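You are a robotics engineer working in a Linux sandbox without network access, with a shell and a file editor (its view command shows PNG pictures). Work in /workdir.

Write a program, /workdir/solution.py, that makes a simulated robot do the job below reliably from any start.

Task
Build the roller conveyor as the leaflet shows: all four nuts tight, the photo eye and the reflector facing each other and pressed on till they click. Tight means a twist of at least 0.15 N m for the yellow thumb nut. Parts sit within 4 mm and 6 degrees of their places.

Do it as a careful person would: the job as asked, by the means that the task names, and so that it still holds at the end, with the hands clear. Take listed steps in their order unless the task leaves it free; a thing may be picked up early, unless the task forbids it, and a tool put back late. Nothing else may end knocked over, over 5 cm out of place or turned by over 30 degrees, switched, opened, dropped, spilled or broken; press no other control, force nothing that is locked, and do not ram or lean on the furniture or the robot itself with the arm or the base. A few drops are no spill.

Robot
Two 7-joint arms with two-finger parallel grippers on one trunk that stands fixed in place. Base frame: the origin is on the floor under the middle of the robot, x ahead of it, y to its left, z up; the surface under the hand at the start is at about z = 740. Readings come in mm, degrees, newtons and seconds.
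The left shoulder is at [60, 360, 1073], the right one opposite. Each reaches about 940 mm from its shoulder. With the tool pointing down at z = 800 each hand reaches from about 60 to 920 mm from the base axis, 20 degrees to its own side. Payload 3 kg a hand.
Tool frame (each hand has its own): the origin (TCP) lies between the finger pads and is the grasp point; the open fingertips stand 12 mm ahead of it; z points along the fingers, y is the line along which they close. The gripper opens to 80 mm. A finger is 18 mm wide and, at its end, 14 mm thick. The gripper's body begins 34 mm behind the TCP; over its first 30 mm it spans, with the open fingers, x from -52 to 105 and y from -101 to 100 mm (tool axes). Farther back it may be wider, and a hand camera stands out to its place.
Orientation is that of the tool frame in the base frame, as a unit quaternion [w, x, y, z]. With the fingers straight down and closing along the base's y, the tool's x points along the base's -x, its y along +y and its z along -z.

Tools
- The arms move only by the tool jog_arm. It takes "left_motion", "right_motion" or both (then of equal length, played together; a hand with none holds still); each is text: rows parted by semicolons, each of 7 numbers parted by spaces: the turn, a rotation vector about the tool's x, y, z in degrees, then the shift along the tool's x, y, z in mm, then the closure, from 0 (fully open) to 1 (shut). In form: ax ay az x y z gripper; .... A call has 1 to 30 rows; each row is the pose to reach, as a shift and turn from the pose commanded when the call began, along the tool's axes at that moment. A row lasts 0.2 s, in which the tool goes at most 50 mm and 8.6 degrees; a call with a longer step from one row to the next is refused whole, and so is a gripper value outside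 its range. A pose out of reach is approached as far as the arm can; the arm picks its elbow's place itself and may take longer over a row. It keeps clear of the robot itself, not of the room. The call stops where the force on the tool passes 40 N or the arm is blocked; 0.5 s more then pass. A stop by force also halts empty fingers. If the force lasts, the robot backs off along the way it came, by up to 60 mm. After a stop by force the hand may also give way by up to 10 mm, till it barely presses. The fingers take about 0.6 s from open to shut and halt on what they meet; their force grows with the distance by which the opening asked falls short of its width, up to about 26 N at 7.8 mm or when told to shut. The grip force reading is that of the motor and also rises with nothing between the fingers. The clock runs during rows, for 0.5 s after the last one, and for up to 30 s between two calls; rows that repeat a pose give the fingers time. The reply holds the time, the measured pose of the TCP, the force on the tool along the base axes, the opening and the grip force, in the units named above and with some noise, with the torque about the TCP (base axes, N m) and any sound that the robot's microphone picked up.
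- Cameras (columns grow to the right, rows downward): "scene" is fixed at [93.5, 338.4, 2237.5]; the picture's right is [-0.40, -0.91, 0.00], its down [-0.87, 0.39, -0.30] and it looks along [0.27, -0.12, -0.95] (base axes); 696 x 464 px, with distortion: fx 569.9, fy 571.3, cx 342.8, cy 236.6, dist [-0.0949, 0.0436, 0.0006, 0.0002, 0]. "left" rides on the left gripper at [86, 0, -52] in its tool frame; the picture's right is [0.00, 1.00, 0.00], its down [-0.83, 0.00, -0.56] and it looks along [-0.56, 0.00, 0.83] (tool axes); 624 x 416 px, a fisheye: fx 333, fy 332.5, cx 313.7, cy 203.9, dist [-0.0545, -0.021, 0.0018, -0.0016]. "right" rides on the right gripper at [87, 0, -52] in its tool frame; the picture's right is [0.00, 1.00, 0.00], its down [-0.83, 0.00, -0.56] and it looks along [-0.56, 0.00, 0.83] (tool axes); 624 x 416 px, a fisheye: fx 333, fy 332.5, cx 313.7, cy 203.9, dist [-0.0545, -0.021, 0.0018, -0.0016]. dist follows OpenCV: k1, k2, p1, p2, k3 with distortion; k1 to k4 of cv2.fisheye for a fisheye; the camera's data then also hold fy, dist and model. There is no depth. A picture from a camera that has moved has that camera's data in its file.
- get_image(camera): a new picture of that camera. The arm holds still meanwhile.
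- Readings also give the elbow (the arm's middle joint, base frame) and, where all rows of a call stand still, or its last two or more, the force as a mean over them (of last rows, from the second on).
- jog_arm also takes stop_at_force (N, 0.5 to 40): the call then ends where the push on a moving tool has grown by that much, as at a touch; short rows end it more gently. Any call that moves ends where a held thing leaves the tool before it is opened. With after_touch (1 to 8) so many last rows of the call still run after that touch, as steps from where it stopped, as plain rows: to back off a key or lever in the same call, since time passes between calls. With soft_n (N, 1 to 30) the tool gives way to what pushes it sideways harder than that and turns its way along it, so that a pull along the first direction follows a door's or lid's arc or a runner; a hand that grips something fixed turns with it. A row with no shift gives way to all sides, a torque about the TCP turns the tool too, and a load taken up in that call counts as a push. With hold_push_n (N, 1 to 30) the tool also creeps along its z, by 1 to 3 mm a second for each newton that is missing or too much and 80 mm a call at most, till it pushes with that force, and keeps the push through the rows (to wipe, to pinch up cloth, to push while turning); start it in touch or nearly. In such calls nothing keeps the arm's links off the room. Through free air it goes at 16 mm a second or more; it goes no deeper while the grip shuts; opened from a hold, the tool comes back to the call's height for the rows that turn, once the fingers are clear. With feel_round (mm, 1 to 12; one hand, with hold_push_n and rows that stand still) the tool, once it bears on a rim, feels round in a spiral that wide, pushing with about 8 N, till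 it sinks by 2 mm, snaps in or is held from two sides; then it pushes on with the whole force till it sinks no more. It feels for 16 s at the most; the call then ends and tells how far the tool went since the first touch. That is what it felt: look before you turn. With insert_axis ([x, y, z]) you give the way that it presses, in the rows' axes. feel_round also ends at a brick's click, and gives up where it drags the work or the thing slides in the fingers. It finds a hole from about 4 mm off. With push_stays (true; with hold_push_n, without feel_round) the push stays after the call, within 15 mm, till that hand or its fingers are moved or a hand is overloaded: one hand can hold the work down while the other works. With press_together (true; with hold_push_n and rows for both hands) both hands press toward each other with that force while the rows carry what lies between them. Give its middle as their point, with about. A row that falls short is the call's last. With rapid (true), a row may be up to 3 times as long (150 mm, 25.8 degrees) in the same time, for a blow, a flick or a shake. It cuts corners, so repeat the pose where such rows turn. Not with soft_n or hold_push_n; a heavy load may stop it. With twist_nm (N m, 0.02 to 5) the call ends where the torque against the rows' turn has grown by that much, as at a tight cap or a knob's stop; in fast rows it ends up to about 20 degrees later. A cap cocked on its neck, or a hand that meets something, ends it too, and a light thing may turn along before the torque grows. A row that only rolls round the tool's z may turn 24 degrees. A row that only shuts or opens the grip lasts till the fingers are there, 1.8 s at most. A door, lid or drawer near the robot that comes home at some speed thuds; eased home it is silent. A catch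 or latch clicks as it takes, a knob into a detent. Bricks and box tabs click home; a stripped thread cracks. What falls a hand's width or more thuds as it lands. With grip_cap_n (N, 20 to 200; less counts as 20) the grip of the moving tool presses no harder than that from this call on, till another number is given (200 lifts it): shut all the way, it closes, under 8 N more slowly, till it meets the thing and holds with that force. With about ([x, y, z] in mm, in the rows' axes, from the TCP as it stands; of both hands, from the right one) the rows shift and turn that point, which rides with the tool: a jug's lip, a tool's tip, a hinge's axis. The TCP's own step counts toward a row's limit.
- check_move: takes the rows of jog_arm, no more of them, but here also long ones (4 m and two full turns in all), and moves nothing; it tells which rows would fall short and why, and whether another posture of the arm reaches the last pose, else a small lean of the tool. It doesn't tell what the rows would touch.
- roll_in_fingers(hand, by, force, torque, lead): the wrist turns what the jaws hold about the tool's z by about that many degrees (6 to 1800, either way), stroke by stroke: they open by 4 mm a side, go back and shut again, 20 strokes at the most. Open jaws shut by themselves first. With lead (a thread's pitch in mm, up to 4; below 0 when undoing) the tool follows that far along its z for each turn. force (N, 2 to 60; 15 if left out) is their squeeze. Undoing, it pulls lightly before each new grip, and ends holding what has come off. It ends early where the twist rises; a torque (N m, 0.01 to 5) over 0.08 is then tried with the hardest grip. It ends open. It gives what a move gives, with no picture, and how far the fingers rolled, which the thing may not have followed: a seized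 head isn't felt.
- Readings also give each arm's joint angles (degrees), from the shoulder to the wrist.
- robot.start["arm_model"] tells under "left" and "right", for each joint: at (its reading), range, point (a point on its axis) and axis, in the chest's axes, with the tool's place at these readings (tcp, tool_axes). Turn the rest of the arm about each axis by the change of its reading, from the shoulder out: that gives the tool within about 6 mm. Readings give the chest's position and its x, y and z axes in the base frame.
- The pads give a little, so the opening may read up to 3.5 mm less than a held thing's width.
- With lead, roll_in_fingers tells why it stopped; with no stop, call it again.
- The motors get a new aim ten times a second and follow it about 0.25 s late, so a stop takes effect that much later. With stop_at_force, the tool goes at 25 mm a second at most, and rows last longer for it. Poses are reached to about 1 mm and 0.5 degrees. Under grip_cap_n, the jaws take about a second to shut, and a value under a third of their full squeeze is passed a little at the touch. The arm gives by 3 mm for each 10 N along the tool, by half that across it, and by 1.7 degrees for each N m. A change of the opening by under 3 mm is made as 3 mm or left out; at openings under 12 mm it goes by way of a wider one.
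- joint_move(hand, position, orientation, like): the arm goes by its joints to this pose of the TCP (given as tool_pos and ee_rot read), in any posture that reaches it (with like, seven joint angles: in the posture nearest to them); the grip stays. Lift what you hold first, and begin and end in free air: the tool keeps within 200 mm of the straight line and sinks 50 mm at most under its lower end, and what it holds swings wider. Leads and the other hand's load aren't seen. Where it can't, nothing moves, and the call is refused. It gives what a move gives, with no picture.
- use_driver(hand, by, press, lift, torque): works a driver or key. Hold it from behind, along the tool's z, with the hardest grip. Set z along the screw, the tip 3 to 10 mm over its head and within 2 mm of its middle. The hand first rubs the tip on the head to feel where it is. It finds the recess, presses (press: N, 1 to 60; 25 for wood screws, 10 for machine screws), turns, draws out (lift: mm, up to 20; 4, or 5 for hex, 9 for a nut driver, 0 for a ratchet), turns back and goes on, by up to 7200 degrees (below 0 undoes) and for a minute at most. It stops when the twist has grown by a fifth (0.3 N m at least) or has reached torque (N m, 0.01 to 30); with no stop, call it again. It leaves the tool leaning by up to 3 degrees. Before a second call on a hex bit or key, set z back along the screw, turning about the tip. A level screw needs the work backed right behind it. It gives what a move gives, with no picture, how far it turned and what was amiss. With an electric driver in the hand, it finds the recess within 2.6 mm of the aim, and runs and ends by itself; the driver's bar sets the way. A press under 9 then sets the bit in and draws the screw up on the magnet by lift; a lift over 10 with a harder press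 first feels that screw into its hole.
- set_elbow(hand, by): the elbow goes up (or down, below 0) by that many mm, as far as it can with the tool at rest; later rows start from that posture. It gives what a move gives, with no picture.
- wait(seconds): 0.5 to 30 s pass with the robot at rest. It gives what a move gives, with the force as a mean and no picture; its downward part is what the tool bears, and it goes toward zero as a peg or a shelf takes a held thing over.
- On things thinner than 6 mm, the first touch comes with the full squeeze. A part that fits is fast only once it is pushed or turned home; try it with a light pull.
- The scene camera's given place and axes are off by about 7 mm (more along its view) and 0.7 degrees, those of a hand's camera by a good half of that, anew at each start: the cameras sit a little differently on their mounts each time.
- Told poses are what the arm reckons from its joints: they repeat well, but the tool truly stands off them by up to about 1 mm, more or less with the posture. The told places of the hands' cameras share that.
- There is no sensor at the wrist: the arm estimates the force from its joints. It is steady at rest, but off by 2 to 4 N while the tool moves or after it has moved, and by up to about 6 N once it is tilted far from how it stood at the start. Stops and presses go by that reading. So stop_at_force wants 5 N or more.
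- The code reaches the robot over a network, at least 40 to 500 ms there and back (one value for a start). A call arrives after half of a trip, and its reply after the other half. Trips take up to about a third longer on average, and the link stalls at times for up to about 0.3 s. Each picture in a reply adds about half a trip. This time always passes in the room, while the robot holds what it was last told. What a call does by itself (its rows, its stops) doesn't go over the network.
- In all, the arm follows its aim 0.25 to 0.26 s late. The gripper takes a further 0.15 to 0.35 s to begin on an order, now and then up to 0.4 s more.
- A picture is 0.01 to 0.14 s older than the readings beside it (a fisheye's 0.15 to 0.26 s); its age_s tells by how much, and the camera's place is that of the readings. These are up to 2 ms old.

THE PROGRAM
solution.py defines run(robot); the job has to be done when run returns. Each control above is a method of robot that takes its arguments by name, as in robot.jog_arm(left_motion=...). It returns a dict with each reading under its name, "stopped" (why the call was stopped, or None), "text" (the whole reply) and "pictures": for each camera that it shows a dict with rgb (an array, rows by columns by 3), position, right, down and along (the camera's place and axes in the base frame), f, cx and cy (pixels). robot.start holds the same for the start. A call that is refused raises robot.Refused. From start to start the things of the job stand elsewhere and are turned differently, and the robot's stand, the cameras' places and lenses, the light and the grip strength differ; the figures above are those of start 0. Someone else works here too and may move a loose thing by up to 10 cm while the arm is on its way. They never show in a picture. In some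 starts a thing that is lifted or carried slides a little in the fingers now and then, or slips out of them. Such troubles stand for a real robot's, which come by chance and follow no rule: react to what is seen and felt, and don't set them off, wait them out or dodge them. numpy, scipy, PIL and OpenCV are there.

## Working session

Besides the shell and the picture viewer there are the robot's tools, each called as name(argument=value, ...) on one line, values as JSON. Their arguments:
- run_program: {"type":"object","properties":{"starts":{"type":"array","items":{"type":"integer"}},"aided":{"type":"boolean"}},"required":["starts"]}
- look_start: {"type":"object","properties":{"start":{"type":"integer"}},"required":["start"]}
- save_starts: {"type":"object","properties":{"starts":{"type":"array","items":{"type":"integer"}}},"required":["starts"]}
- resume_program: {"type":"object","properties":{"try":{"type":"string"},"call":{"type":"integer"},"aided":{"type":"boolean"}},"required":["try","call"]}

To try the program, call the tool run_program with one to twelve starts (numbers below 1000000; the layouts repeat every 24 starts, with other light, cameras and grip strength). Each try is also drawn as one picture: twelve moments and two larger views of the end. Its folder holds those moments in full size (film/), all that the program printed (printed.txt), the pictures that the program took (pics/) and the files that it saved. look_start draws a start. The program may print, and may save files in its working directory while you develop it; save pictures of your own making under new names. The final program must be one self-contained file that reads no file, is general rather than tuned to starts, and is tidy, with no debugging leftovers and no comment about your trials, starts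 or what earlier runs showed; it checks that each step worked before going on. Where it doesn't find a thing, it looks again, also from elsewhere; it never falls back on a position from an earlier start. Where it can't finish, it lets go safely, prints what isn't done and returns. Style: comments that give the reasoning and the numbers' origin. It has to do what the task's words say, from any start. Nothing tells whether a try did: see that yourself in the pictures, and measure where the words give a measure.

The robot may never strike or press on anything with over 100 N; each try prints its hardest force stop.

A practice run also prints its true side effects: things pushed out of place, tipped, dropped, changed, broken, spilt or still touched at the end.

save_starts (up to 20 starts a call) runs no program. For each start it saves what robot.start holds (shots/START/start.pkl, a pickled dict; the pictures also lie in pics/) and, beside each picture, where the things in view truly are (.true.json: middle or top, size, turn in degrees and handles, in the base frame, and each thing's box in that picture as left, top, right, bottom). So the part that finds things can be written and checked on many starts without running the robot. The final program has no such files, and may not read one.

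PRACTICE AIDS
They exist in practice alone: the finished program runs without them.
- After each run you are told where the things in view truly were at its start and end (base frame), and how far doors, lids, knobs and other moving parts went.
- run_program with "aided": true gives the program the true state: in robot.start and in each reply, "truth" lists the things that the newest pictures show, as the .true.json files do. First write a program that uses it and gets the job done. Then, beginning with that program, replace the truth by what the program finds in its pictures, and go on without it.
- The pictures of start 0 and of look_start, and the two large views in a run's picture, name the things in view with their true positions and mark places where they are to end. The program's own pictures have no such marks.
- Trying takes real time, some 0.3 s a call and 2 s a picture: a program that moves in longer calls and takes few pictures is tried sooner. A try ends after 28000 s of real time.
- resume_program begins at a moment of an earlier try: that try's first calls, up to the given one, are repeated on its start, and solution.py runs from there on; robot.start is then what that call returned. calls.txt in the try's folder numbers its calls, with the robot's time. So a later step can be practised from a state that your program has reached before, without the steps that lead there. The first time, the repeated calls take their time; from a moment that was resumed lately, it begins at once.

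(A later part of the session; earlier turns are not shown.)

run_program(starts=[25,26,27,28,29,30,31,32,33,34,35,36], aided=true)

```text
start 25: the program ran to its end; ended at 159 s after 114 calls; force stops 0; side effects: none; picture: runs/020_start25/film.png
truly, at the start (base frame, mm): grey roller middle [806.0, 358.0, 751.0], turned 135.0 degrees; grey roller middle [473.0, -405.0, 751.0], turned 69.0 degrees; grey roller middle [488.0, 472.0, 751.0], turned -53.0 degrees; grey roller middle [727.0, 109.0, 751.0], turned 177.0 degrees; grey roller middle [398.0, -279.0, 751.0], turned 28.0 degrees; blue roller middle [405.0, 262.0, 751.0], turned -95.0 degrees; grey roller middle [712.0, -461.0, 751.0], turned 121.0 degrees; blue roller middle [607.0, -187.0, 751.0], turned -88.0 degrees; white guide rail middle [417.0, -19.0, 748.0], turned -100.0 degrees; white guide rail middle [489.0, 11.0, 748.0], turned -94.0 degrees; red end stop middle [735.0, -97.0, 764.0], turned -5.0 degrees; yellow thumb nut middle [515.0, 210.0, 748.0], turned -13.0 degrees; yellow thumb nut middle [381.0, 188.0, 748.0], turned -90.0 degrees; yellow thumb nut middle [459.0, 196.0, 748.0], turned 176.0 degrees; yellow thumb nut middle [557.0, 378.0, 748.0], turned 50.0 degrees; black photo eye middle [497.0, -228.0, 752.0], turned -117.0 degrees
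truly, at the end (base frame, mm): grey roller middle [806.0, 358.0, 751.0], turned 135.0 degrees; grey roller middle [473.0, -405.0, 751.0], turned 69.0 degrees; grey roller middle [488.0, 472.0, 751.0], turned -53.0 degrees; grey roller middle [727.0, 109.0, 751.0], turned 177.0 degrees; grey roller middle [398.0, -279.0, 751.0], turned 28.0 degrees; blue roller middle [405.0, 262.0, 751.0], turned -95.0 degrees; grey roller middle [712.0, -461.0, 751.0], turned 121.0 degrees; blue roller middle [607.0, -187.0, 751.0], turned -88.0 degrees; white guide rail middle [417.0, -19.0, 748.0], turned -100.0 degrees; white guide rail middle [489.0, 11.0, 748.0], turned -94.0 degrees; red end stop middle [735.0, -97.0, 764.0], turned -5.0 degrees; yellow thumb nut middle [515.0, 210.0, 748.0], turned -13.0 degrees; yellow thumb nut middle [381.0, 188.0, 748.0], turned -90.0 degrees; yellow thumb nut middle [459.0, 196.0, 748.0], turned 176.0 degrees; yellow thumb nut middle [557.0, 378.0, 748.0], turned 50.0 degrees; black photo eye middle [497.0, -228.0, 752.0], turned -117.0 degrees
[21 30s] calib left [-0.8  4.7 -3.4  0.   0.5  0.2] [ 0.   0.  -0.6] [615.1   5.  751.3]
[47 68s] calib right [ 1.9 -1.3 -3.8  0.   0.4  0.3] [ 0.1  0.9 -1.2] [615.1   5.  751.3]
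[56 81s] bench [ 73.    3.  -11.3] [347. 599.   0.]
[114 159s]   found tray (644,-310,744) 89 up [0. 0. 1.] 0.80
[114 159s]   found tray (645,321,744) 90 up [0. 0. 1.] 0.82
[114 159s]   found guide rail (490,11,748) 86 up [0. 0. 1.] 0.88
[114 159s]   found guide rail (416,-19,747) 80 up [0. 0. 1.] 0.89
[114 159s]   found end stop (734,-97,764) 85 up [0. 0. 1.] 0.97
[114 159s]   found reflector (545,-319,752) 144 up [-0.  1.  0.] 0.73
[114 159s]   found thumb nut (382,188,748) -0 up [0. 0. 1.] 0.96
[114 159s]   found thumb nut (557,379,748) -0 up [0. 0. 1.] 0.86
[114 159s]   found thumb nut (516,210,748) -0 up [0. 0. 1.] 0.98
[114 159s]   found thumb nut (459,197,748) -0 up [0. 0. 1.] 0.96
[114 159s]   found blue roller (606,-186,750) 2 up [ 0. -0.  1.] 0.72
[114 159s]   found blue roller (405,263,750) 175 up [-0. -0.  1.] 0.79
[114 159s]   found grey roller (711,-461,750) 30 up [-0.  0.  1.] 0.76
[114 159s]   found grey roller (806,359,750) 45 up [0. 0. 1.] 0.75
[114 159s]   found grey roller (488,472,749) 37 up [-0. -0.  1.] 0.68
[114 159s]   found grey roller (472,-404,750) 159 up [ 0. -0.  1.] 0.73
[114 159s]   found grey roller (726,109,749) 87 up [ 0. -0.  1.] 0.77
[114 159s]   found grey roller (398,-278,750) 118 up [0. 0. 1.] 0.65
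[114 159s]   found photo eye (499,-229,752) 157 up [-0. -1.  0.] 0.68
[114 159s]   missing {} cpu 32
[114 159s] end cpu 32

start 26: the program ran to its end; ended at 193 s after 118 calls; force stops 0; side effects: none; picture: runs/020_start26/film.png
truly, at the start (base frame, mm): grey roller middle [873.0, 378.0, 751.0], turned -110.0 degrees; grey roller middle [782.0, -296.0, 751.0], turned -53.0 degrees; grey roller middle [508.0, 363.0, 751.0], turned -141.0 degrees; grey roller middle [513.0, 257.0, 751.0], turned -112.0 degrees; grey roller middle [689.0, -186.0, 751.0], turned -90.0 degrees; blue roller middle [429.0, 333.0, 751.0], turned -1.0 degrees; grey roller middle [874.0, -338.0, 751.0], turned 161.0 degrees; blue roller middle [516.0, -270.0, 751.0], turned -31.0 degrees; white guide rail middle [485.0, -6.0, 748.0], turned -87.0 degrees; white guide rail middle [550.0, -26.0, 748.0], turned -95.0 degrees; red end stop middle [488.0, -378.0, 764.0], turned -87.0 degrees; yellow thumb nut middle [440.0, 177.0, 748.0], turned -175.0 degrees; yellow thumb nut middle [592.0, 337.0, 748.0], turned -124.0 degrees; yellow thumb nut middle [791.0, 269.0, 748.0], turned 154.0 degrees; yellow thumb nut middle [602.0, 243.0, 748.0], turned -170.0 degrees; black photo eye middle [610.0, -400.0, 752.0], turned -77.0 degrees
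truly, at the end (base frame, mm): grey roller middle [873.0, 378.0, 751.0], turned -110.0 degrees; grey roller middle [782.0, -296.0, 751.0], turned -53.0 degrees; grey roller middle [508.0, 363.0, 751.0], turned -141.0 degrees; grey roller middle [513.0, 257.0, 751.0], turned -112.0 degrees; grey roller middle [689.0, -186.0, 751.0], turned -90.0 degrees; blue roller middle [429.0, 333.0, 751.0], turned -1.0 degrees; grey roller middle [874.0, -338.0, 751.0], turned 161.0 degrees; blue roller middle [516.0, -270.0, 751.0], turned -31.0 degrees; white guide rail middle [485.0, -6.0, 748.0], turned -87.0 degrees; white guide rail middle [550.0, -26.0, 748.0], turned -95.0 degrees; red end stop middle [488.0, -378.0, 764.0], turned -87.0 degrees; yellow thumb nut middle [440.0, 177.0, 748.0], turned -175.0 degrees; yellow thumb nut middle [791.0, 269.0, 748.0], turned 154.0 degrees; black photo eye middle [610.0, -400.0, 752.0], turned -77.0 degrees; orange reflector middle [613.0, -289.0, 752.0], turned -42.0 degrees; roller cradle middle [695.0, -310.0, 746.0], turned -90.0 degrees
[21 34s] calib left [ 4.7  0.6 -1.4  0.1  0.4 -0.1] [ 0.   0.  -1.6] [665.7   5.4 751.3]
[48 79s] calib right [-0.5  0.8 -5.7 -0.2 -0.2  0.2] [ 0.5 -0.1 -0.9] [665.7   5.4 751.3]
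[58 96s] bench [ 72.    3.  -11.3] [348. 599.   0.]
[118 193s]   found tray (696,-309,744) 90 up [0. 0. 1.] 0.74
[118 193s]   found tray (695,321,744) 90 up [0. 0. 1.] 0.81
[118 193s]   found guide rail (486,-6,748) 93 up [0. 0. 1.] 0.98
[118 193s]   found guide rail (551,-25,748) 85 up [0. 0. 1.] 0.83
[118 193s]   found end stop (489,-378,764) -178 up [0. 0. 1.] 0.94
[118 193s]   found reflector (614,-288,752) 48 up [-0.  1.  0.] 0.70
[118 193s]   found thumb nut (603,244,748) -0 up [0. 0. 1.] 0.98
[118 193s]   found thumb nut (792,270,748) -0 up [0. 0. 1.] 0.99
[118 193s]   found thumb nut (592,338,748) -0 up [0. 0. 1.] 0.97
[118 193s]   found thumb nut (441,177,748) -0 up [0. 0. 1.] 0.97
[118 193s]   found blue roller (429,334,750) 89 up [-0. -0.  1.] 0.74
[118 193s]   found blue roller (516,-270,750) 58 up [ 0. -0.  1.] 0.77
[118 193s]   found grey roller (873,379,750) 160 up [ 0. -0.  1.] 0.80
[118 193s]   found grey roller (514,257,749) 158 up [-0. -0.  1.] 0.74
[118 193s]   found grey roller (509,363,750) 129 up [-0. -0.  1.] 0.74
[118 193s]   found grey roller (875,-338,749) 71 up [-0.  0.  1.] 0.71
[118 193s]   found grey roller (784,-296,750) 36 up [-0.  0.  1.] 0.67
[118 193s]   found grey roller (720,172,748) 0 up [ 0. -0.  1.] 0.62
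[118 193s]   found photo eye (612,-399,752) -161 up [-0. -1.  0.] 0.71
[118 193s]   missing {} cpu 32
[118 193s] end cpu 32

start 27: the program ran to its end; ended at 174 s after 108 calls; force stops 0; side effects: none; picture: runs/020_start27/film.png
truly, at the start (base frame, mm): grey roller middle [529.0, 278.0, 759.0], turned -85.0 degrees; grey roller middle [642.0, -395.0, 751.0], turned -49.0 degrees; grey roller middle [586.0, 199.0, 751.0], turned 84.0 degrees; grey roller middle [688.0, 304.0, 751.0], turned 0.0 degrees; grey roller middle [457.0, -237.0, 751.0], turned -175.0 degrees; blue roller middle [542.0, 346.0, 759.0], turned -84.0 degrees; grey roller middle [477.0, -446.0, 751.0], turned -175.0 degrees; blue roller middle [332.0, -440.0, 751.0], turned 86.0 degrees; white guide rail middle [307.0, 31.0, 748.0], turned 99.0 degrees; white guide rail middle [397.0, -6.0, 748.0], turned -90.0 degrees; red end stop middle [390.0, -264.0, 764.0], turned -71.0 degrees; yellow thumb nut middle [501.0, 455.0, 748.0], turned 101.0 degrees; yellow thumb nut middle [380.0, 338.0, 748.0], turned -109.0 degrees; yellow thumb nut middle [325.0, 328.0, 748.0], turned 157.0 degrees; yellow thumb nut middle [424.0, 269.0, 748.0], turned -69.0 degrees; black photo eye middle [589.0, -191.0, 752.0], turned 2.0 degrees
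truly, at the end (base frame, mm): grey roller middle [529.0, 278.0, 759.0], turned -85.0 degrees; grey roller middle [642.0, -395.0, 751.0], turned -49.0 degrees; grey roller middle [586.0, 199.0, 751.0], turned 84.0 degrees; grey roller middle [688.0, 304.0, 751.0], turned 0.0 degrees; grey roller middle [457.0, -237.0, 751.0], turned -175.0 degrees; blue roller middle [542.0, 346.0, 759.0], turned -84.0 degrees; grey roller middle [477.0, -446.0, 751.0], turned -175.0 degrees; blue roller middle [332.0, -440.0, 751.0], turned 86.0 degrees; white guide rail middle [307.0, 31.0, 748.0], turned 99.0 degrees; white guide rail middle [397.0, -6.0, 748.0], turned -90.0 degrees; red end stop middle [390.0, -264.0, 764.0], turned -71.0 degrees; yellow thumb nut middle [501.0, 455.0, 748.0], turned 101.0 degrees; yellow thumb nut middle [380.0, 338.0, 748.0], turned -109.0 degrees; yellow thumb nut middle [325.0, 328.0, 748.0], turned 157.0 degrees; yellow thumb nut middle [424.0, 269.0, 748.0], turned -69.0 degrees; black photo eye middle [589.0, -191.0, 752.0], turned 2.0 degrees
[21 35s] calib left [-0.1  3.2  3.6  0.1  0.1  0.2] [0.  0.  0.4] [514.6   4.9 751.3]
[47 78s] calib right [ 2.6 -0.  -4.6  0.1  0.3  0.3] [-0.3 -0.4 -1.5] [514.6   4.9 751.3]
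[56 93s] bench [ 71.    4.  -11.3] [347. 598.   0.]
[108 173s]   found tray (544,-310,744) 90 up [0. 0. 1.] 0.92
[108 173s]   found tray (544,325,744) 96 up [0. 0. 1.] 0.61
[108 173s]   found guide rail (307,31,748) 99 up [0. 0. 1.] 0.85
[108 173s]   found guide rail (396,-5,748) 90 up [0. 0. 1.] 0.95
[108 173s]   found end stop (389,-264,764) 19 up [0. 0. 1.] 0.97
[108 173s]   found reflector (351,-188,752) 31 up [-0.  1.  0.] 0.78
[108 173s]   found thumb nut (501,455,748) -0 up [0. 0. 1.] 0.96
[108 173s]   found thumb nut (380,339,748) -0 up [0. 0. 1.] 0.97
[108 173s]   found thumb nut (325,328,748) -0 up [0. 0. 1.] 0.97
[108 173s]   found thumb nut (424,269,748) -0 up [0. 0. 1.] 0.97
[108 173s]   found blue roller (332,-440,750) 176 up [ 0. -0.  1.] 0.74
[108 173s]   found blue roller (542,346,758) 6 up [ 0. -0.  1.] 0.78
[108 173s]   found grey roller (476,-446,750) 95 up [-0. -0.  1.] 0.83
[108 173s]   found grey roller (456,-237,750) 95 up [-0. -0.  1.] 0.88
[108 173s]   found grey roller (688,304,750) 90 up [0. 0. 1.] 0.83
[108 173s]   found grey roller (642,-395,750) 41 up [ 0. -0.  1.] 0.81
[108 173s]   found grey roller (585,199,749) 174 up [-0. -0.  1.] 0.82
[108 173s]   found grey roller (529,278,758) 5 up [-0. -0.  1.] 0.84
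[108 173s]   found photo eye (588,-189,752) -83 up [-0. -1.  0.] 0.80
[108 173s]   missing {} cpu 33
[108 173s] end cpu 33

start 28: the program ran to its end; ended at 177 s after 113 calls; force stops 0; side effects: none; picture: runs/020_start28/film.png
truly, at the start (base frame, mm): grey roller middle [647.0, 460.0, 751.0], turned -72.0 degrees; grey roller middle [423.0, -354.0, 751.0], turned 54.0 degrees; grey roller middle [570.0, 295.0, 759.0], turned -89.0 degrees; grey roller middle [570.0, 251.0, 759.0], turned -89.0 degrees; grey roller middle [407.0, -222.0, 751.0], turned 66.0 degrees; blue roller middle [269.0, 244.0, 751.0], turned 178.0 degrees; grey roller middle [756.0, -287.0, 751.0], turned -2.0 degrees; blue roller middle [650.0, -425.0, 751.0], turned 27.0 degrees; white guide rail middle [335.0, 58.0, 748.0], turned -90.0 degrees; white guide rail middle [375.0, 6.0, 748.0], turned -92.0 degrees; red end stop middle [298.0, -333.0, 764.0], turned -19.0 degrees; yellow thumb nut middle [419.0, 444.0, 748.0], turned -86.0 degrees; yellow thumb nut middle [292.0, 113.0, 748.0], turned -35.0 degrees; yellow thumb nut middle [385.0, 238.0, 748.0], turned -62.0 degrees; yellow thumb nut middle [470.0, 203.0, 748.0], turned 13.0 degrees; black photo eye middle [358.0, -471.0, 752.0], turned 23.0 degrees
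truly, at the end (base frame, mm): grey roller middle [647.0, 460.0, 751.0], turned -72.0 degrees; grey roller middle [423.0, -354.0, 751.0], turned 54.0 degrees; grey roller middle [570.0, 295.0, 759.0], turned -89.0 degrees; grey roller middle [570.0, 251.0, 759.0], turned -89.0 degrees; grey roller middle [407.0, -222.0, 751.0], turned 66.0 degrees; blue roller middle [269.0, 244.0, 751.0], turned 178.0 degrees; grey roller middle [756.0, -287.0, 751.0], turned -2.0 degrees; blue roller middle [650.0, -425.0, 751.0], turned 27.0 degrees; white guide rail middle [335.0, 58.0, 748.0], turned -90.0 degrees; white guide rail middle [375.0, 6.0, 748.0], turned -92.0 degrees; red end stop middle [298.0, -333.0, 764.0], turned -19.0 degrees; yellow thumb nut middle [419.0, 444.0, 748.0], turned -86.0 degrees; yellow thumb nut middle [292.0, 113.0, 748.0], turned -35.0 degrees; yellow thumb nut middle [385.0, 238.0, 748.0], turned -62.0 degrees; yellow thumb nut middle [470.0, 203.0, 748.0], turned 13.0 degrees; black photo eye middle [358.0, -471.0, 752.0], turned 23.0 degrees
[21 33s] calib left [ -1.9   1.5 -10.6  -0.4  -0.2   0.3] [0.  0.  0.6] [515.    5.2 751.3]
[47 76s] calib right [-0.8  2.5  4.9  0.  -0.  -0.2] [ 0.2 -0.4 -1.5] [515.    5.2 751.3]
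[56 91s] bench [ 71.    3.  -11.3] [347. 599.   0.]
[113 177s]   found tray (546,-309,744) 90 up [0. 0. 1.] 0.81
[113 177s]   found tray (569,318,744) 91 up [0. 0. 1.] 0.66
[113 177s]   found guide rail (375,7,748) 88 up [0. 0. 1.] 0.97
[113 177s]   found guide rail (334,58,748) 90 up [0. 0. 1.] 0.98
[113 177s]   found end stop (298,-333,764) -109 up [0. 0. 1.] 0.96
[113 177s]   found reflector (686,-208,752) -144 up [-0.  1.  0.] 0.89
[113 177s]   found thumb nut (292,113,748) -0 up [0. 0. 1.] 0.97
[113 177s]   found thumb nut (419,444,748) -0 up [0. 0. 1.] 0.99
[113 177s]   found thumb nut (470,203,748) -0 up [0. 0. 1.] 0.98
[113 177s]   found thumb nut (385,238,748) -0 up [0. 0. 1.] 0.99
[113 177s]   found blue roller (650,-425,750) 117 up [0. 0. 1.] 0.82
[113 177s]   found blue roller (269,245,750) 88 up [ 0. -0.  1.] 0.78
[113 177s]   found grey roller (647,460,750) 18 up [-0.  0.  1.] 0.81
[113 177s]   found grey roller (756,-287,750) 88 up [ 0. -0.  1.] 0.83
[113 177s]   found grey roller (407,-221,750) 156 up [0. 0. 1.] 0.81
[113 177s]   found grey roller (423,-354,750) 144 up [ 0. -0.  1.] 0.77
[113 177s]   found grey roller (570,251,758) 0 up [-0.  0.  1.] 0.84
[113 177s]   found grey roller (570,295,758) 1 up [ 0. -0.  1.] 0.87
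[113 177s]   found photo eye (357,-468,752) -63 up [-0. -1.  0.] 0.83
[113 177s]   missing {} cpu 32
[113 177s] end cpu 32

start 29: the program ran to its end; ended at 191 s after 109 calls; force stops 0; side effects: none; picture: runs/020_start29/film.png
truly, at the start (base frame, mm): grey roller middle [537.0, 197.0, 751.0], turned -90.0 degrees; grey roller middle [501.0, -271.0, 759.0], turned -85.0 degrees; grey roller middle [634.0, 286.0, 751.0], turned -10.0 degrees; grey roller middle [345.0, 368.0, 751.0], turned -108.0 degrees; grey roller middle [448.0, -195.0, 751.0], turned 104.0 degrees; blue roller middle [543.0, 427.0, 751.0], turned -90.0 degrees; grey roller middle [709.0, -416.0, 751.0], turned -116.0 degrees; blue roller middle [505.0, -315.0, 759.0], turned -85.0 degrees; white guide rail middle [343.0, -190.0, 748.0], turned -86.0 degrees; white guide rail middle [282.0, 8.0, 748.0], turned 95.0 degrees; red end stop middle [375.0, -406.0, 764.0], turned -91.0 degrees; yellow thumb nut middle [390.0, 82.0, 748.0], turned 120.0 degrees; yellow thumb nut middle [447.0, 262.0, 748.0], turned -110.0 degrees; yellow thumb nut middle [395.0, 196.0, 748.0], turned -48.0 degrees; yellow thumb nut middle [324.0, 232.0, 748.0], turned -136.0 degrees; black photo eye middle [396.0, -126.0, 752.0], turned 80.0 degrees
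truly, at the end (base frame, mm): grey roller middle [537.0, 197.0, 751.0], turned -90.0 degrees; grey roller middle [501.0, -271.0, 759.0], turned -85.0 degrees; grey roller middle [634.0, 286.0, 751.0], turned -10.0 degrees; grey roller middle [345.0, 368.0, 751.0], turned -108.0 degrees; grey roller middle [448.0, -195.0, 751.0], turned 104.0 degrees; blue roller middle [543.0, 427.0, 751.0], turned -90.0 degrees; grey roller middle [709.0, -416.0, 751.0], turned -116.0 degrees; blue roller middle [505.0, -315.0, 759.0], turned -85.0 degrees; white guide rail middle [343.0, -190.0, 748.0], turned -86.0 degrees; white guide rail middle [282.0, 8.0, 748.0], turned 95.0 degrees; red end stop middle [375.0, -406.0, 764.0], turned -91.0 degrees; yellow thumb nut middle [390.0, 82.0, 748.0], turned 120.0 degrees; yellow thumb nut middle [447.0, 262.0, 748.0], turned -110.0 degrees; yellow thumb nut middle [395.0, 196.0, 748.0], turned -48.0 degrees; yellow thumb nut middle [324.0, 232.0, 748.0], turned -136.0 degrees; black photo eye middle [396.0, -126.0, 752.0], turned 80.0 degrees
[21 37s] calib left [ 3.4 -2.5 -2.9 -0.   0.1 -0.4] [ 0.   0.  -0.1] [515.1   4.8 751.3]
[47 85s] calib right [-0.5 -5.5 -1.3 -0.5  0.   0.5] [ 0.7 -0.3 -1.5] [515.1   4.8 751.3]
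[56 101s] bench [ 70.    4.  -11.3] [348. 598.   0.]
[109 190s]   found tray (546,320,744) 90 up [0. 0. 1.] 0.79
[109 190s]   found tray (503,-294,744) 95 up [0. 0. 1.] 0.63
[109 190s]   found guide rail (282,8,748) 95 up [0. 0. 1.] 0.76
[109 190s]   found guide rail (343,-190,748) 94 up [0. 0. 1.] 0.85
[109 190s]   found end stop (375,-406,764) 179 up [0. 0. 1.] 0.97
[109 190s]   found reflector (621,-195,752) 82 up [-0.  1.  0.] 0.88
[109 190s]   found thumb nut (390,82,748) 0 up [0. 0. 1.] 0.93
[109 190s]   found thumb nut (395,196,748) 0 up [0. 0. 1.] 0.98
[109 190s]   found thumb nut (447,262,748) 0 up [0. 0. 1.] 0.97
[109 190s]   found thumb nut (324,232,748) 0 up [0. 0. 1.] 0.98
[109 190s]   found blue roller (543,426,749) 0 up [-0.  0.  1.] 0.78
[109 190s]   found blue roller (505,-315,758) 5 up [0. 0. 1.] 0.78
[109 190s]   found grey roller (634,285,750) 80 up [ 0. -0.  1.] 0.80
[109 190s]   found grey roller (709,-416,750) 154 up [-0.  0.  1.] 0.83
[109 190s]   found grey roller (345,368,750) 162 up [-0.  0.  1.] 0.73
[109 190s]   found grey roller (448,-195,750) 14 up [ 0. -0.  1.] 0.86
[109 190s]   found grey roller (501,-271,757) 5 up [-0. -0.  1.] 0.82
[109 190s]   found grey roller (537,197,750) 0 up [ 0. -0.  1.] 0.72
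[109 190s]   found photo eye (394,-126,752) -5 up [-0. -1.  0.] 0.80
[109 190s]   missing {} cpu 32
[109 190s] end cpu 32

start 30: the program ran to its end; ended at 172 s after 110 calls; force stops 0; side effects: none; picture: runs/020_start30/film.png
truly, at the start (base frame, mm): grey roller middle [385.0, 394.0, 751.0], turned 144.0 degrees; grey roller middle [418.0, -266.0, 751.0], turned 29.0 degrees; grey roller middle [697.0, 280.0, 759.0], turned -56.0 degrees; grey roller middle [497.0, 324.0, 751.0], turned -165.0 degrees; grey roller middle [595.0, -195.0, 759.0], turned -90.0 degrees; blue roller middle [662.0, 507.0, 751.0], turned -136.0 degrees; grey roller middle [590.0, -436.0, 751.0], turned -141.0 degrees; blue roller middle [608.0, -143.0, 751.0], turned -94.0 degrees; white guide rail middle [385.0, 74.0, 748.0], turned -91.0 degrees; white guide rail middle [433.0, 66.0, 748.0], turned -96.0 degrees; red end stop middle [382.0, -152.0, 764.0], turned 121.0 degrees; yellow thumb nut middle [564.0, 267.0, 748.0], turned -165.0 degrees; yellow thumb nut middle [338.0, 148.0, 748.0], turned -129.0 degrees; yellow thumb nut middle [403.0, 260.0, 748.0], turned -176.0 degrees; yellow thumb nut middle [528.0, 501.0, 748.0], turned -16.0 degrees; black photo eye middle [506.0, -424.0, 752.0], turned -23.0 degrees
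truly, at the end (base frame, mm): grey roller middle [385.0, 394.0, 751.0], turned 144.0 degrees; grey roller middle [418.0, -266.0, 751.0], turned 29.0 degrees; grey roller middle [697.0, 280.0, 759.0], turned -56.0 degrees; grey roller middle [497.0, 324.0, 751.0], turned -165.0 degrees; grey roller middle [595.0, -195.0, 759.0], turned -90.0 degrees; blue roller middle [662.0, 507.0, 751.0], turned -136.0 degrees; grey roller middle [590.0, -436.0, 751.0], turned -141.0 degrees; blue roller middle [608.0, -143.0, 751.0], turned -94.0 degrees; white guide rail middle [385.0, 74.0, 748.0], turned -91.0 degrees; white guide rail middle [433.0, 66.0, 748.0], turned -96.0 degrees; red end stop middle [382.0, -152.0, 764.0], turned 121.0 degrees; yellow thumb nut middle [564.0, 267.0, 748.0], turned -165.0 degrees; yellow thumb nut middle [338.0, 148.0, 748.0], turned -129.0 degrees; yellow thumb nut middle [403.0, 260.0, 748.0], turned -176.0 degrees; yellow thumb nut middle [528.0, 501.0, 748.0], turned -16.0 degrees; black photo eye middle [506.0, -424.0, 752.0], turned -23.0 degrees
[21 31s] calib left [ 3.4  4.   4.3 -0.1  0.5  0.2] [ 0.   0.  -0.7] [564.4  55.2 751.3]
[47 73s] calib right [-5.  -2.6  5.4  0.2  0.1  0.2] [ 0.7 -0.3 -1.8] [564.4  55.2 751.3]
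[56 88s] bench [ 71.    3.  -11.3] [347. 599.   0.]
[110 172s]   found tray (594,-259,744) 90 up [0. 0. 1.] 0.74
[110 172s]   found tray (684,298,744) 124 up [0. 0. 1.] 0.72
[110 172s]   found guide rail (433,66,748) 84 up [0. 0. 1.] 0.97
[110 172s]   found guide rail (385,74,748) 89 up [0. 0. 1.] 0.97
[110 172s]   found end stop (382,-152,764) -149 up [0. 0. 1.] 0.93
[110 172s]   found reflector (492,-178,752) -93 up [-0.  1.  0.] 0.73
[110 172s]   found thumb nut (338,148,748) 0 up [0. 0. 1.] 0.97
[110 172s]   found thumb nut (528,501,748) 0 up [0. 0. 1.] 0.98
[110 172s]   found thumb nut (563,267,748) 0 up [0. 0. 1.] 0.97
[110 172s]   found thumb nut (403,260,748) 0 up [0. 0. 1.] 0.99
[110 172s]   found blue roller (661,507,750) 134 up [0. 0. 1.] 0.78
[110 172s]   found blue roller (608,-143,750) 176 up [-0. -0.  1.] 0.78
[110 172s]   found grey roller (385,394,751) 53 up [ 0. -0.  1.] 0.78
[110 172s]   found grey roller (594,-195,757) -0 up [-0. -0.  1.] 0.86
[110 172s]   found grey roller (418,-266,749) 119 up [0. 0. 1.] 0.76
[110 172s]   found grey roller (590,-435,751) 129 up [-0. -0.  1.] 0.81
[110 172s]   found grey roller (497,324,750) 104 up [ 0. -0.  1.] 0.77
[110 172s]   found grey roller (697,280,757) 34 up [-0. -0.  1.] 0.84
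[110 172s]   found photo eye (507,-421,752) -109 up [-0. -1.  0.] 0.83
[110 172s]   missing {} cpu 32
[110 172s] end cpu 32

start 31: the program ran to its end; ended at 151 s after 110 calls; force stops 0; side effects: none; picture: runs/020_start31/film.png
truly, at the start (base frame, mm): grey roller middle [596.0, 457.0, 751.0], turned -46.0 degrees; grey roller middle [621.0, -450.0, 751.0], turned 99.0 degrees; grey roller middle [357.0, 439.0, 751.0], turned -32.0 degrees; grey roller middle [348.0, 271.0, 751.0], turned 41.0 degrees; grey roller middle [574.0, -213.0, 759.0], turned -101.0 degrees; blue roller middle [493.0, 235.0, 753.0], turned 16.0 degrees; grey roller middle [468.0, -456.0, 751.0], turned -132.0 degrees; blue roller middle [557.0, -298.0, 759.0], turned -101.0 degrees; white guide rail middle [290.0, -37.0, 748.0], turned -92.0 degrees; white guide rail middle [373.0, 28.0, 748.0], turned -86.0 degrees; red end stop middle [393.0, -218.0, 764.0], turned -96.0 degrees; yellow thumb nut middle [307.0, 179.0, 748.0], turned -148.0 degrees; yellow thumb nut middle [626.0, 135.0, 748.0], turned -134.0 degrees; yellow thumb nut middle [457.0, 329.0, 748.0], turned -15.0 degrees; yellow thumb nut middle [264.0, 240.0, 748.0], turned 135.0 degrees; black photo eye middle [335.0, -296.0, 752.0], turned 130.0 degrees
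truly, at the end (base frame, mm): grey roller middle [596.0, 457.0, 751.0], turned -46.0 degrees; grey roller middle [621.0, -450.0, 751.0], turned 99.0 degrees; grey roller middle [357.0, 439.0, 751.0], turned -32.0 degrees; grey roller middle [348.0, 271.0, 751.0], turned 41.0 degrees; grey roller middle [574.0, -213.0, 759.0], turned -101.0 degrees; blue roller middle [493.0, 235.0, 753.0], turned 16.0 degrees; grey roller middle [468.0, -456.0, 751.0], turned -132.0 degrees; blue roller middle [557.0, -298.0, 759.0], turned -101.0 degrees; white guide rail middle [290.0, -37.0, 748.0], turned -92.0 degrees; white guide rail middle [373.0, 28.0, 748.0], turned -86.0 degrees; red end stop middle [393.0, -218.0, 764.0], turned -96.0 degrees; yellow thumb nut middle [307.0, 179.0, 748.0], turned -148.0 degrees; yellow thumb nut middle [626.0, 135.0, 748.0], turned -134.0 degrees; yellow thumb nut middle [457.0, 329.0, 748.0], turned -15.0 degrees; yellow thumb nut middle [264.0, 240.0, 748.0], turned 135.0 degrees; black photo eye middle [335.0, -296.0, 752.0], turned 130.0 degrees
[21 31s] calib left [ 3.6 -0.5 -4.5 -0.3  0.4 -0. ] [ 0.   0.  -0.5] [515.2   4.6 751.3]
[47 68s] calib right [-1.3  2.6  1.1  0.2  0.1  0.1] [ 0.   0.2 -1.8] [515.2   4.6 751.3]
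[56 80s] bench [ 71.    3.  -11.3] [347. 599.   0.]
[110 150s]   found tray (570,314,744) 84 up [0. 0. 1.] 0.76
[110 150s]   found tray (561,-277,744) 79 up [0. 0. 1.] 0.68
[110 150s]   found guide rail (291,-37,748) 88 up [0. 0. 1.] 0.76
[110 150s]   found guide rail (373,28,748) 94 up [0. 0. 1.] 0.98
[110 150s]   found end stop (393,-218,764) -6 up [0. 0. 1.] 0.98
[110 150s]   found reflector (425,-366,752) -138 up [-0.  1.  0.] 0.79
[110 150s]   found thumb nut (626,135,748) -0 up [0. 0. 1.] 0.97
[110 150s]   found thumb nut (308,179,748) -0 up [0. 0. 1.] 0.96
[110 150s]   found thumb nut (458,328,748) -0 up [0. 0. 1.] 0.95
[110 150s]   found thumb nut (265,240,748) -0 up [0. 0. 1.] 0.95
[110 150s]   found blue roller (493,235,752) 106 up [-0. -0.  1.] 0.81
[110 150s]   found blue roller (557,-298,757) 169 up [0. 0. 1.] 0.80
[110 150s]   found grey roller (348,270,749) 131 up [-0. -0.  1.] 0.75
[110 150s]   found grey roller (357,438,750) 58 up [ 0. -0.  1.] 0.71
[110 150s]   found grey roller (468,-456,750) 138 up [-0.  0.  1.] 0.82
[110 150s]   found grey roller (596,457,749) 44 up [-0. -0.  1.] 0.77
[110 150s]   found grey roller (621,-451,749) 10 up [-0. -0.  1.] 0.82
[110 150s]   found grey roller (574,-213,758) 169 up [-0. -0.  1.] 0.87
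[110 150s]   found photo eye (334,-299,752) 45 up [-0. -1.  0.] 0.72
[110 150s]   missing {} cpu 33
[110 150s] end cpu 33

start 32: the program ran to its end; ended at 187 s after 112 calls; force stops 0; side effects: none; picture: runs/020_start32/film.png
truly, at the start (base frame, mm): grey roller middle [408.0, 494.0, 751.0], turned -114.0 degrees; grey roller middle [555.0, -215.0, 759.0], turned -73.0 degrees; grey roller middle [543.0, 248.0, 751.0], turned -89.0 degrees; grey roller middle [468.0, 381.0, 751.0], turned 144.0 degrees; grey roller middle [575.0, -133.0, 757.0], turned 93.0 degrees; blue roller middle [699.0, 467.0, 751.0], turned -119.0 degrees; grey roller middle [669.0, -243.0, 751.0], turned 7.0 degrees; blue roller middle [568.0, -257.0, 759.0], turned -73.0 degrees; white guide rail middle [338.0, -6.0, 748.0], turned 89.0 degrees; white guide rail middle [443.0, 92.0, 748.0], turned -91.0 degrees; red end stop middle [427.0, -250.0, 764.0], turned -170.0 degrees; yellow thumb nut middle [391.0, 297.0, 748.0], turned -65.0 degrees; yellow thumb nut middle [325.0, 359.0, 748.0], turned -12.0 degrees; yellow thumb nut middle [371.0, 193.0, 748.0], turned -45.0 degrees; yellow thumb nut middle [580.0, 574.0, 748.0], turned 132.0 degrees; black photo eye middle [512.0, -440.0, 752.0], turned 35.0 degrees
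truly, at the end (base frame, mm): grey roller middle [555.0, -215.0, 759.0], turned -73.0 degrees; grey roller middle [543.0, 248.0, 751.0], turned -89.0 degrees; grey roller middle [575.0, -133.0, 757.0], turned 93.0 degrees; blue roller middle [699.0, 467.0, 751.0], turned -119.0 degrees; grey roller middle [669.0, -243.0, 751.0], turned 7.0 degrees; blue roller middle [568.0, -257.0, 759.0], turned -73.0 degrees; white guide rail middle [338.0, -6.0, 748.0], turned 89.0 degrees; white guide rail middle [443.0, 92.0, 748.0], turned -91.0 degrees; red end stop middle [427.0, -250.0, 764.0], turned -170.0 degrees; yellow thumb nut middle [325.0, 359.0, 748.0], turned -12.0 degrees; yellow thumb nut middle [371.0, 193.0, 748.0], turned -45.0 degrees; black photo eye middle [512.0, -440.0, 752.0], turned 35.0 degrees; orange reflector middle [443.0, -141.0, 752.0], turned 10.0 degrees; roller cradle middle [561.0, -237.0, 746.0], turned -73.0 degrees; roller cradle middle [595.0, 370.0, 746.0], turned -90.0 degrees; roller conveyor leaflet middle [852.0, 52.0, 873.0], turned -92.0 degrees
[21 34s] calib left [-0.2 -1.2 -1.2  0.2  0.2  0.1] [ 0.   0.  -0.3] [564.7  54.2 751.3]
[47 81s] calib right [-3.4 -1.4 -1.3 -0.3  0.3  0.1] [-0.2 -0.3 -0.8] [564.7  54.2 751.3]
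[56 95s] bench [ 72.    3.  -11.3] [348. 599.   0.]
[112 186s]   found tray (595,370,744) 90 up [0. 0. 1.] 0.73
[112 186s]   found tray (561,-238,744) 107 up [0. 0. 1.] 0.61
[112 186s]   found guide rail (444,91,748) 89 up [0. 0. 1.] 0.86
[112 186s]   found guide rail (338,-6,748) 89 up [0. 0. 1.] 0.70
[112 186s]   found end stop (426,-250,764) 100 up [0. 0. 1.] 0.90
[112 186s]   found reflector (443,-141,752) 100 up [-0.  1.  0.] 0.77
[112 186s]   found thumb nut (371,193,748) -0 up [0. 0. 1.] 0.97
[112 186s]   found thumb nut (325,359,748) -0 up [0. 0. 1.] 0.93
[112 186s]   found thumb nut (391,297,748) -0 up [0. 0. 1.] 0.97
[112 186s]   found thumb nut (580,574,748) -0 up [0. 0. 1.] 0.92
[112 186s]   found blue roller (699,466,749) 151 up [-0. -0.  1.] 0.78
[112 186s]   found blue roller (568,-258,758) 17 up [ 0. -0.  1.] 0.84
[112 186s]   found grey roller (669,-244,750) 96 up [ 0. -0.  1.] 0.92
[112 186s]   found grey roller (408,493,750) 156 up [0. 0. 1.] 0.79
[112 186s]   found grey roller (468,381,749) 54 up [-0. -0.  1.] 0.81
[112 186s]   found grey roller (543,247,750) 1 up [-0.  0.  1.] 0.82
[112 186s]   found grey roller (554,-216,758) 17 up [-0.  0.  1.] 0.85
[112 186s]   found grey roller (575,-134,756) 178 up [ 0.1 -0.   1. ] 0.83
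[112 186s]   found photo eye (510,-439,752) -51 up [-0. -1.  0.] 0.80
[112 186s]   missing {} cpu 30
[112 186s] end cpu 30

start 33: the program ran to its end; ended at 184 s after 111 calls; force stops 0; side effects: none; picture: runs/020_start33/film.png
truly, at the start (base frame, mm): grey roller middle [509.0, 272.0, 751.0], turned 90.0 degrees; grey roller middle [632.0, -155.0, 751.0], turned -90.0 degrees; grey roller middle [667.0, 257.0, 751.0], turned -73.0 degrees; grey roller middle [533.0, 447.0, 751.0], turned 7.0 degrees; grey roller middle [449.0, -396.0, 751.0], turned 39.0 degrees; blue roller middle [645.0, 391.0, 759.0], turned -90.0 degrees; grey roller middle [835.0, -314.0, 751.0], turned -18.0 degrees; blue roller middle [638.0, -426.0, 751.0], turned -78.0 degrees; white guide rail middle [415.0, 37.0, 748.0], turned -80.0 degrees; white guide rail middle [482.0, 61.0, 748.0], turned -89.0 degrees; red end stop middle [401.0, -216.0, 764.0], turned -174.0 degrees; yellow thumb nut middle [819.0, 461.0, 748.0], turned 125.0 degrees; yellow thumb nut middle [823.0, 391.0, 748.0], turned 68.0 degrees; yellow thumb nut middle [509.0, 321.0, 748.0], turned 39.0 degrees; yellow thumb nut middle [633.0, 515.0, 748.0], turned -34.0 degrees; black photo eye middle [474.0, -185.0, 752.0], turned -18.0 degrees
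truly, at the end (base frame, mm): grey roller middle [509.0, 272.0, 751.0], turned 90.0 degrees; grey roller middle [632.0, -155.0, 751.0], turned -90.0 degrees; grey roller middle [667.0, 257.0, 751.0], turned -73.0 degrees; grey roller middle [533.0, 447.0, 751.0], turned 7.0 degrees; grey roller middle [449.0, -396.0, 751.0], turned 39.0 degrees; blue roller middle [645.0, 391.0, 759.0], turned -90.0 degrees; grey roller middle [835.0, -314.0, 751.0], turned -18.0 degrees; blue roller middle [638.0, -426.0, 751.0], turned -78.0 degrees; white guide rail middle [415.0, 37.0, 748.0], turned -80.0 degrees; white guide rail middle [482.0, 61.0, 748.0], turned -89.0 degrees; red end stop middle [401.0, -216.0, 764.0], turned -174.0 degrees; yellow thumb nut middle [819.0, 461.0, 748.0], turned 125.0 degrees; yellow thumb nut middle [823.0, 391.0, 748.0], turned 68.0 degrees; yellow thumb nut middle [509.0, 321.0, 748.0], turned 39.0 degrees; yellow thumb nut middle [633.0, 515.0, 748.0], turned -34.0 degrees; black photo eye middle [474.0, -185.0, 752.0], turned -18.0 degrees
[21 34s] calib left [-1.8  0.4 -2.8 -0.1 -0.2  0. ] [0.  0.  0.8] [614.7  54.7 751.3]
[47 80s] calib right [ 6.2 -2.5 -0.9  0.3 -0.2  0.4] [ 0.  -0.6 -1.3] [614.7  54.7 751.3]
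[56 95s] bench [ 73.    3.  -11.3] [347. 599.   0.]
[111 183s]   found tray (645,-259,744) 90 up [0. 0. 1.] 0.90
[111 183s]   found tray (645,370,744) 90 up [0. 0. 1.] 0.70
[111 183s]   found guide rail (415,38,747) 99 up [0. 0. 1.] 0.78
[111 183s]   found guide rail (482,60,747) 91 up [0. 0. 1.] 0.85
[111 183s]   found end stop (400,-216,764) -84 up [0. 0. 1.] 0.96
[111 183s]   found reflector (564,-238,752) -119 up [-0. -1.  0.] 0.69
[111 183s]   found thumb nut (823,391,748) -0 up [0. 0. 1.] 0.97
[111 183s]   found thumb nut (820,461,748) -0 up [0. 0. 1.] 0.98
[111 183s]   found thumb nut (509,321,748) -0 up [0. 0. 1.] 0.97
[111 183s]   found thumb nut (633,515,748) -0 up [0. 0. 1.] 0.97
[111 183s]   found blue roller (637,-427,750) 12 up [-0.  0.  1.] 0.76
[111 183s]   found blue roller (645,392,758) -0 up [ 0. -0.  1.] 0.75
[111 183s]   found grey roller (631,-155,749) -0 up [-0.  0.  1.] 0.83
[111 183s]   found grey roller (509,272,750) -0 up [0. 0. 1.] 0.77
[111 183s]   found grey roller (448,-396,750) 129 up [-0. -0.  1.] 0.73
[111 183s]   found grey roller (533,447,750) 97 up [ 0. -0.  1.] 0.78
[111 183s]   found grey roller (835,-314,750) 72 up [-0. -0.  1.] 0.80
[111 183s]   found grey roller (667,257,750) 17 up [-0.  0.  1.] 0.80
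[111 183s]   found photo eye (475,-183,752) -103 up [-0. -1.  0.] 0.82
[111 183s]   missing {} cpu 32
[111 183s] end cpu 32

start 34: the program ran to its end; ended at 10 s after 6 calls; force stops 0; side effects: none; picture: runs/020_start34/film.png
truly, at the start (base frame, mm): grey roller middle [542.0, 377.0, 751.0], turned 154.0 degrees; grey roller middle [693.0, -300.0, 759.0], turned -102.0 degrees; grey roller middle [675.0, 262.0, 759.0], turned -92.0 degrees; grey roller middle [669.0, 178.0, 751.0], turned -83.0 degrees; grey roller middle [702.0, -258.0, 759.0], turned -102.0 degrees; blue roller middle [676.0, 306.0, 759.0], turned -92.0 degrees; grey roller middle [643.0, -475.0, 751.0], turned 16.0 degrees; blue roller middle [852.0, -402.0, 751.0], turned 77.0 degrees; white guide rail middle [497.0, -83.0, 748.0], turned -99.0 degrees; white guide rail middle [561.0, -97.0, 748.0], turned 90.0 degrees; red end stop middle [535.0, -460.0, 764.0], turned -60.0 degrees; yellow thumb nut middle [516.0, 151.0, 748.0], turned 78.0 degrees; yellow thumb nut middle [434.0, 135.0, 748.0], turned 45.0 degrees; yellow thumb nut middle [444.0, 274.0, 748.0], turned 80.0 degrees; yellow thumb nut middle [774.0, 205.0, 748.0], turned -128.0 degrees; black photo eye middle [571.0, -287.0, 752.0], turned 178.0 degrees
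truly, at the end (base frame, mm): grey roller middle [542.0, 377.0, 751.0], turned 154.0 degrees; grey roller middle [693.0, -300.0, 759.0], turned -102.0 degrees; grey roller middle [675.0, 262.0, 759.0], turned -92.0 degrees; grey roller middle [669.0, 178.0, 751.0], turned -83.0 degrees; grey roller middle [702.0, -258.0, 759.0], turned -102.0 degrees; blue roller middle [676.0, 306.0, 759.0], turned -92.0 degrees; grey roller middle [643.0, -475.0, 751.0], turned 16.0 degrees; blue roller middle [852.0, -402.0, 751.0], turned 77.0 degrees; white guide rail middle [497.0, -83.0, 748.0], turned -99.0 degrees; white guide rail middle [561.0, -97.0, 748.0], turned 90.0 degrees; red end stop middle [535.0, -460.0, 764.0], turned -60.0 degrees; yellow thumb nut middle [516.0, 151.0, 748.0], turned 78.0 degrees; yellow thumb nut middle [434.0, 135.0, 748.0], turned 45.0 degrees; yellow thumb nut middle [444.0, 274.0, 748.0], turned 80.0 degrees; yellow thumb nut middle [774.0, 205.0, 748.0], turned -128.0 degrees; black photo eye middle [571.0, -287.0, 752.0], turned 178.0 degrees
Traceback (most recent call last):
  File "solution.py", line 1847, in run
    steps = B.lookout.take_bearings(); B.lookout.take_stock(); snapshot()
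  File "solution.py", line 1438, in take_bearings
    self.calibrate(arm, side)
    ~~~~~~~~~~~~~~^^^^^^^^^^^
  File "solution.py", line 1802, in g
    r = f(*a, **k)
  File "solution.py", line 1471, in calibrate
    view = self.look_from(arm, (site.plate[0, 3] + ahead, site.plate[1, 3] + 20 * side, 945), yaw, pitch)
  File "solution.py", line 1400, in look_from
    self.pilot.travel(arm, pose(place, hand_down(yaw, pitch)))
    ~~~~~~~~~~~~~~~~~^^^^^^^^^^^^^^^^^^^^^^^^^^^^^^^^^^^^^^^^^
  File "solution.py", line 1346, in travel
    self.fly(arm, T)
    ~~~~~~~~^^^^^^^^
  File "solution.py", line 1374, in fly
    raise Setback(f"the {arm.side} arm has no free way")
<run_path>.Setback: the left arm has no free way
[6 10s] end cpu 2

start 35: the program ran to its end; ended at 45 s after 32 calls; force stops 0; side effects: none; picture: runs/020_start35/film.png
truly, at the start (base frame, mm): grey roller middle [712.0, 518.0, 751.0], turned 93.0 degrees; grey roller middle [777.0, -441.0, 751.0], turned -22.0 degrees; grey roller middle [702.0, 358.0, 759.0], turned -94.0 degrees; grey roller middle [518.0, 429.0, 751.0], turned -89.0 degrees; grey roller middle [555.0, -20.0, 751.0], turned 1.0 degrees; blue roller middle [705.0, 402.0, 759.0], turned -94.0 degrees; grey roller middle [695.0, -325.0, 759.0], turned -90.0 degrees; blue roller middle [497.0, -204.0, 751.0], turned -9.0 degrees; white guide rail middle [494.0, 46.0, 748.0], turned -93.0 degrees; white guide rail middle [592.0, 249.0, 748.0], turned -178.0 degrees; red end stop middle [428.0, -75.0, 764.0], turned 173.0 degrees; yellow thumb nut middle [436.0, 68.0, 748.0], turned 146.0 degrees; yellow thumb nut middle [434.0, 121.0, 748.0], turned 103.0 degrees; yellow thumb nut middle [412.0, 230.0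, 748.0], turned 30.0 degrees; yellow thumb nut middle [530.0, 317.0, 748.0], turned 0.0 degrees; black photo eye middle [634.0, -419.0, 752.0], turned 125.0 degrees
truly, at the end (base frame, mm): grey roller middle [712.0, 518.0, 751.0], turned 93.0 degrees; grey roller middle [777.0, -441.0, 751.0], turned -22.0 degrees; grey roller middle [702.0, 358.0, 759.0], turned -94.0 degrees; grey roller middle [518.0, 429.0, 751.0], turned -89.0 degrees; grey roller middle [555.0, -20.0, 751.0], turned 1.0 degrees; blue roller middle [705.0, 402.0, 759.0], turned -94.0 degrees; grey roller middle [695.0, -325.0, 759.0], turned -90.0 degrees; blue roller middle [497.0, -204.0, 751.0], turned -9.0 degrees; white guide rail middle [494.0, 46.0, 748.0], turned -93.0 degrees; white guide rail middle [592.0, 249.0, 748.0], turned -178.0 degrees; red end stop middle [428.0, -75.0, 764.0], turned 173.0 degrees; yellow thumb nut middle [436.0, 68.0, 748.0], turned 146.0 degrees; yellow thumb nut middle [434.0, 121.0, 748.0], turned 103.0 degrees; yellow thumb nut middle [412.0, 230.0, 748.0], turned 30.0 degrees; yellow thumb nut middle [530.0, 317.0, 748.0], turned 0.0 degrees; black photo eye middle [634.0, -419.0, 752.0], turned 125.0 degrees
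[21 29s] calib left [ 2.2 -0.7  0.8 -0.4  0.1 -0.1] [ 0.  0. -1.] [665.1  54.6 751.3]
Traceback (most recent call last):
  File "solution.py", line 1847, in run
    steps = B.lookout.take_bearings(); B.lookout.take_stock(); snapshot()
  File "solution.py", line 1438, in take_bearings
    self.calibrate(arm, side)
    ~~~~~~~~~~~~~~^^^^^^^^^^^
  File "solution.py", line 1802, in g
    r = f(*a, **k)
  File "solution.py", line 1471, in calibrate
    view = self.look_from(arm, (site.plate[0, 3] + ahead, site.plate[1, 3] + 20 * side, 945), yaw, pitch)
  File "solution.py", line 1400, in look_from
    self.pilot.travel(arm, pose(place, hand_down(yaw, pitch)))
    ~~~~~~~~~~~~~~~~~^^^^^^^^^^^^^^^^^^^^^^^^^^^^^^^^^^^^^^^^^
  File "solution.py", line 1346, in travel
    self.fly(arm, T)
    ~~~~~~~~^^^^^^^^
  File "solution.py", line 1374, in fly
    raise Setback(f"the {arm.side} arm has no free way")
<run_path>.Setback: the right arm has no free way
[32 45s] end cpu 9

start 36: the program ran to its end; ended at 153 s after 113 calls; force stops 0; side effects: none; picture: runs/020_start36/film.png
truly, at the start (base frame, mm): grey roller middle [447.0, 442.0, 751.0], turned 175.0 degrees; grey roller middle [468.0, -468.0, 751.0], turned 112.0 degrees; grey roller middle [394.0, 248.0, 751.0], turned -46.0 degrees; grey roller middle [442.0, 14.0, 751.0], turned 0.0 degrees; grey roller middle [753.0, -320.0, 756.0], turned 78.0 degrees; blue roller middle [673.0, 436.0, 751.0], turned 18.0 degrees; grey roller middle [747.0, -490.0, 751.0], turned 84.0 degrees; blue roller middle [705.0, -378.0, 759.0], turned 86.0 degrees; white guide rail middle [378.0, -43.0, 748.0], turned -86.0 degrees; white guide rail middle [424.0, -31.0, 748.0], turned -89.0 degrees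; red end stop middle [430.0, -347.0, 764.0], turned 29.0 degrees; yellow thumb nut middle [374.0, 142.0, 748.0], turned -175.0 degrees; yellow thumb nut middle [313.0, 195.0, 748.0], turned -75.0 degrees; yellow thumb nut middle [321.0, -60.0, 748.0], turned 168.0 degrees; yellow thumb nut middle [336.0, 353.0, 748.0], turned -146.0 degrees; black photo eye middle [427.0, -246.0, 752.0], turned -136.0 degrees
truly, at the end (base frame, mm): grey roller middle [468.0, -468.0, 751.0], turned 112.0 degrees; grey roller middle [394.0, 248.0, 751.0], turned -46.0 degrees; grey roller middle [442.0, 14.0, 751.0], turned 0.0 degrees; grey roller middle [753.0, -320.0, 756.0], turned 78.0 degrees; blue roller middle [673.0, 436.0, 751.0], turned 18.0 degrees; grey roller middle [747.0, -490.0, 751.0], turned 84.0 degrees; blue roller middle [705.0, -378.0, 759.0], turned 86.0 degrees; white guide rail middle [378.0, -43.0, 748.0], turned -86.0 degrees; white guide rail middle [424.0, -31.0, 748.0], turned -89.0 degrees; red end stop middle [430.0, -347.0, 764.0], turned 29.0 degrees; yellow thumb nut middle [374.0, 142.0, 748.0], turned -175.0 degrees; yellow thumb nut middle [313.0, 195.0, 748.0], turned -75.0 degrees; yellow thumb nut middle [321.0, -60.0, 748.0], turned 168.0 degrees; yellow thumb nut middle [336.0, 353.0, 748.0], turned -146.0 degrees; black photo eye middle [427.0, -246.0, 752.0], turned -136.0 degrees; orange reflector middle [546.0, -261.0, 752.0], turned 120.0 degrees
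[21 30s] calib left [-2.4 -2.4  1.6  0.1 -0.1 -0.1] [ 0.   0.  -0.3] [564.8 -44.5 751.3]
[47 68s] calib right [ 2.7  3.1 -8.8 -0.  -0.3  0.7] [ 1.   1.  -1.2] [564.8 -44.5 751.3]
[56 81s] bench [ 71.    3.  -11.3] [347. 597.   0.]
[113 153s]   found tray (595,271,744) 90 up [0. 0. 1.] 0.83
[113 153s]   found tray (677,-352,744) 85 up [0. 0. 1.] 0.83
[113 153s]   found guide rail (378,-42,748) 94 up [0. 0. 1.] 0.93
[113 153s]   found guide rail (424,-31,748) 91 up [0. 0. 1.] 0.93
[113 153s]   found end stop (430,-345,764) -61 up [0. 0. 1.] 0.96
[113 153s]   found reflector (546,-259,752) -151 up [-0.  1.  0.] 0.81
[113 153s]   found thumb nut (374,143,748) -0 up [0. 0. 1.] 0.99
[113 153s]   found thumb nut (336,353,748) -0 up [0. 0. 1.] 0.98
[113 153s]   found thumb nut (322,-60,748) -0 up [0. 0. 1.] 0.97
[113 153s]   found thumb nut (313,196,748) -0 up [0. 0. 1.] 0.98
[113 153s]   found blue roller (673,437,750) 108 up [-0.  0.  1.] 0.84
[113 153s]   found blue roller (704,-377,758) 176 up [0. 0. 1.] 0.80
[113 153s]   found grey roller (447,442,749) 85 up [0. 0. 1.] 0.72
[113 153s]   found grey roller (393,248,750) 44 up [-0. -0.  1.] 0.82
[113 153s]   found grey roller (468,-467,750) 22 up [0. 0. 1.] 0.82
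[113 153s]   found grey roller (746,-489,750) 174 up [-0. -0.  1.] 0.80
[113 153s]   found grey roller (753,-319,755) 168 up [0.1 0.  1. ] 0.83
[113 153s]   found grey roller (442,14,750) 90 up [-0. -0.  1.] 0.85
[113 153s]   found photo eye (428,-246,752) 140 up [-0. -1.  0.] 0.79
[113 153s]   missing {} cpu 32
[113 153s] end cpu 32
```

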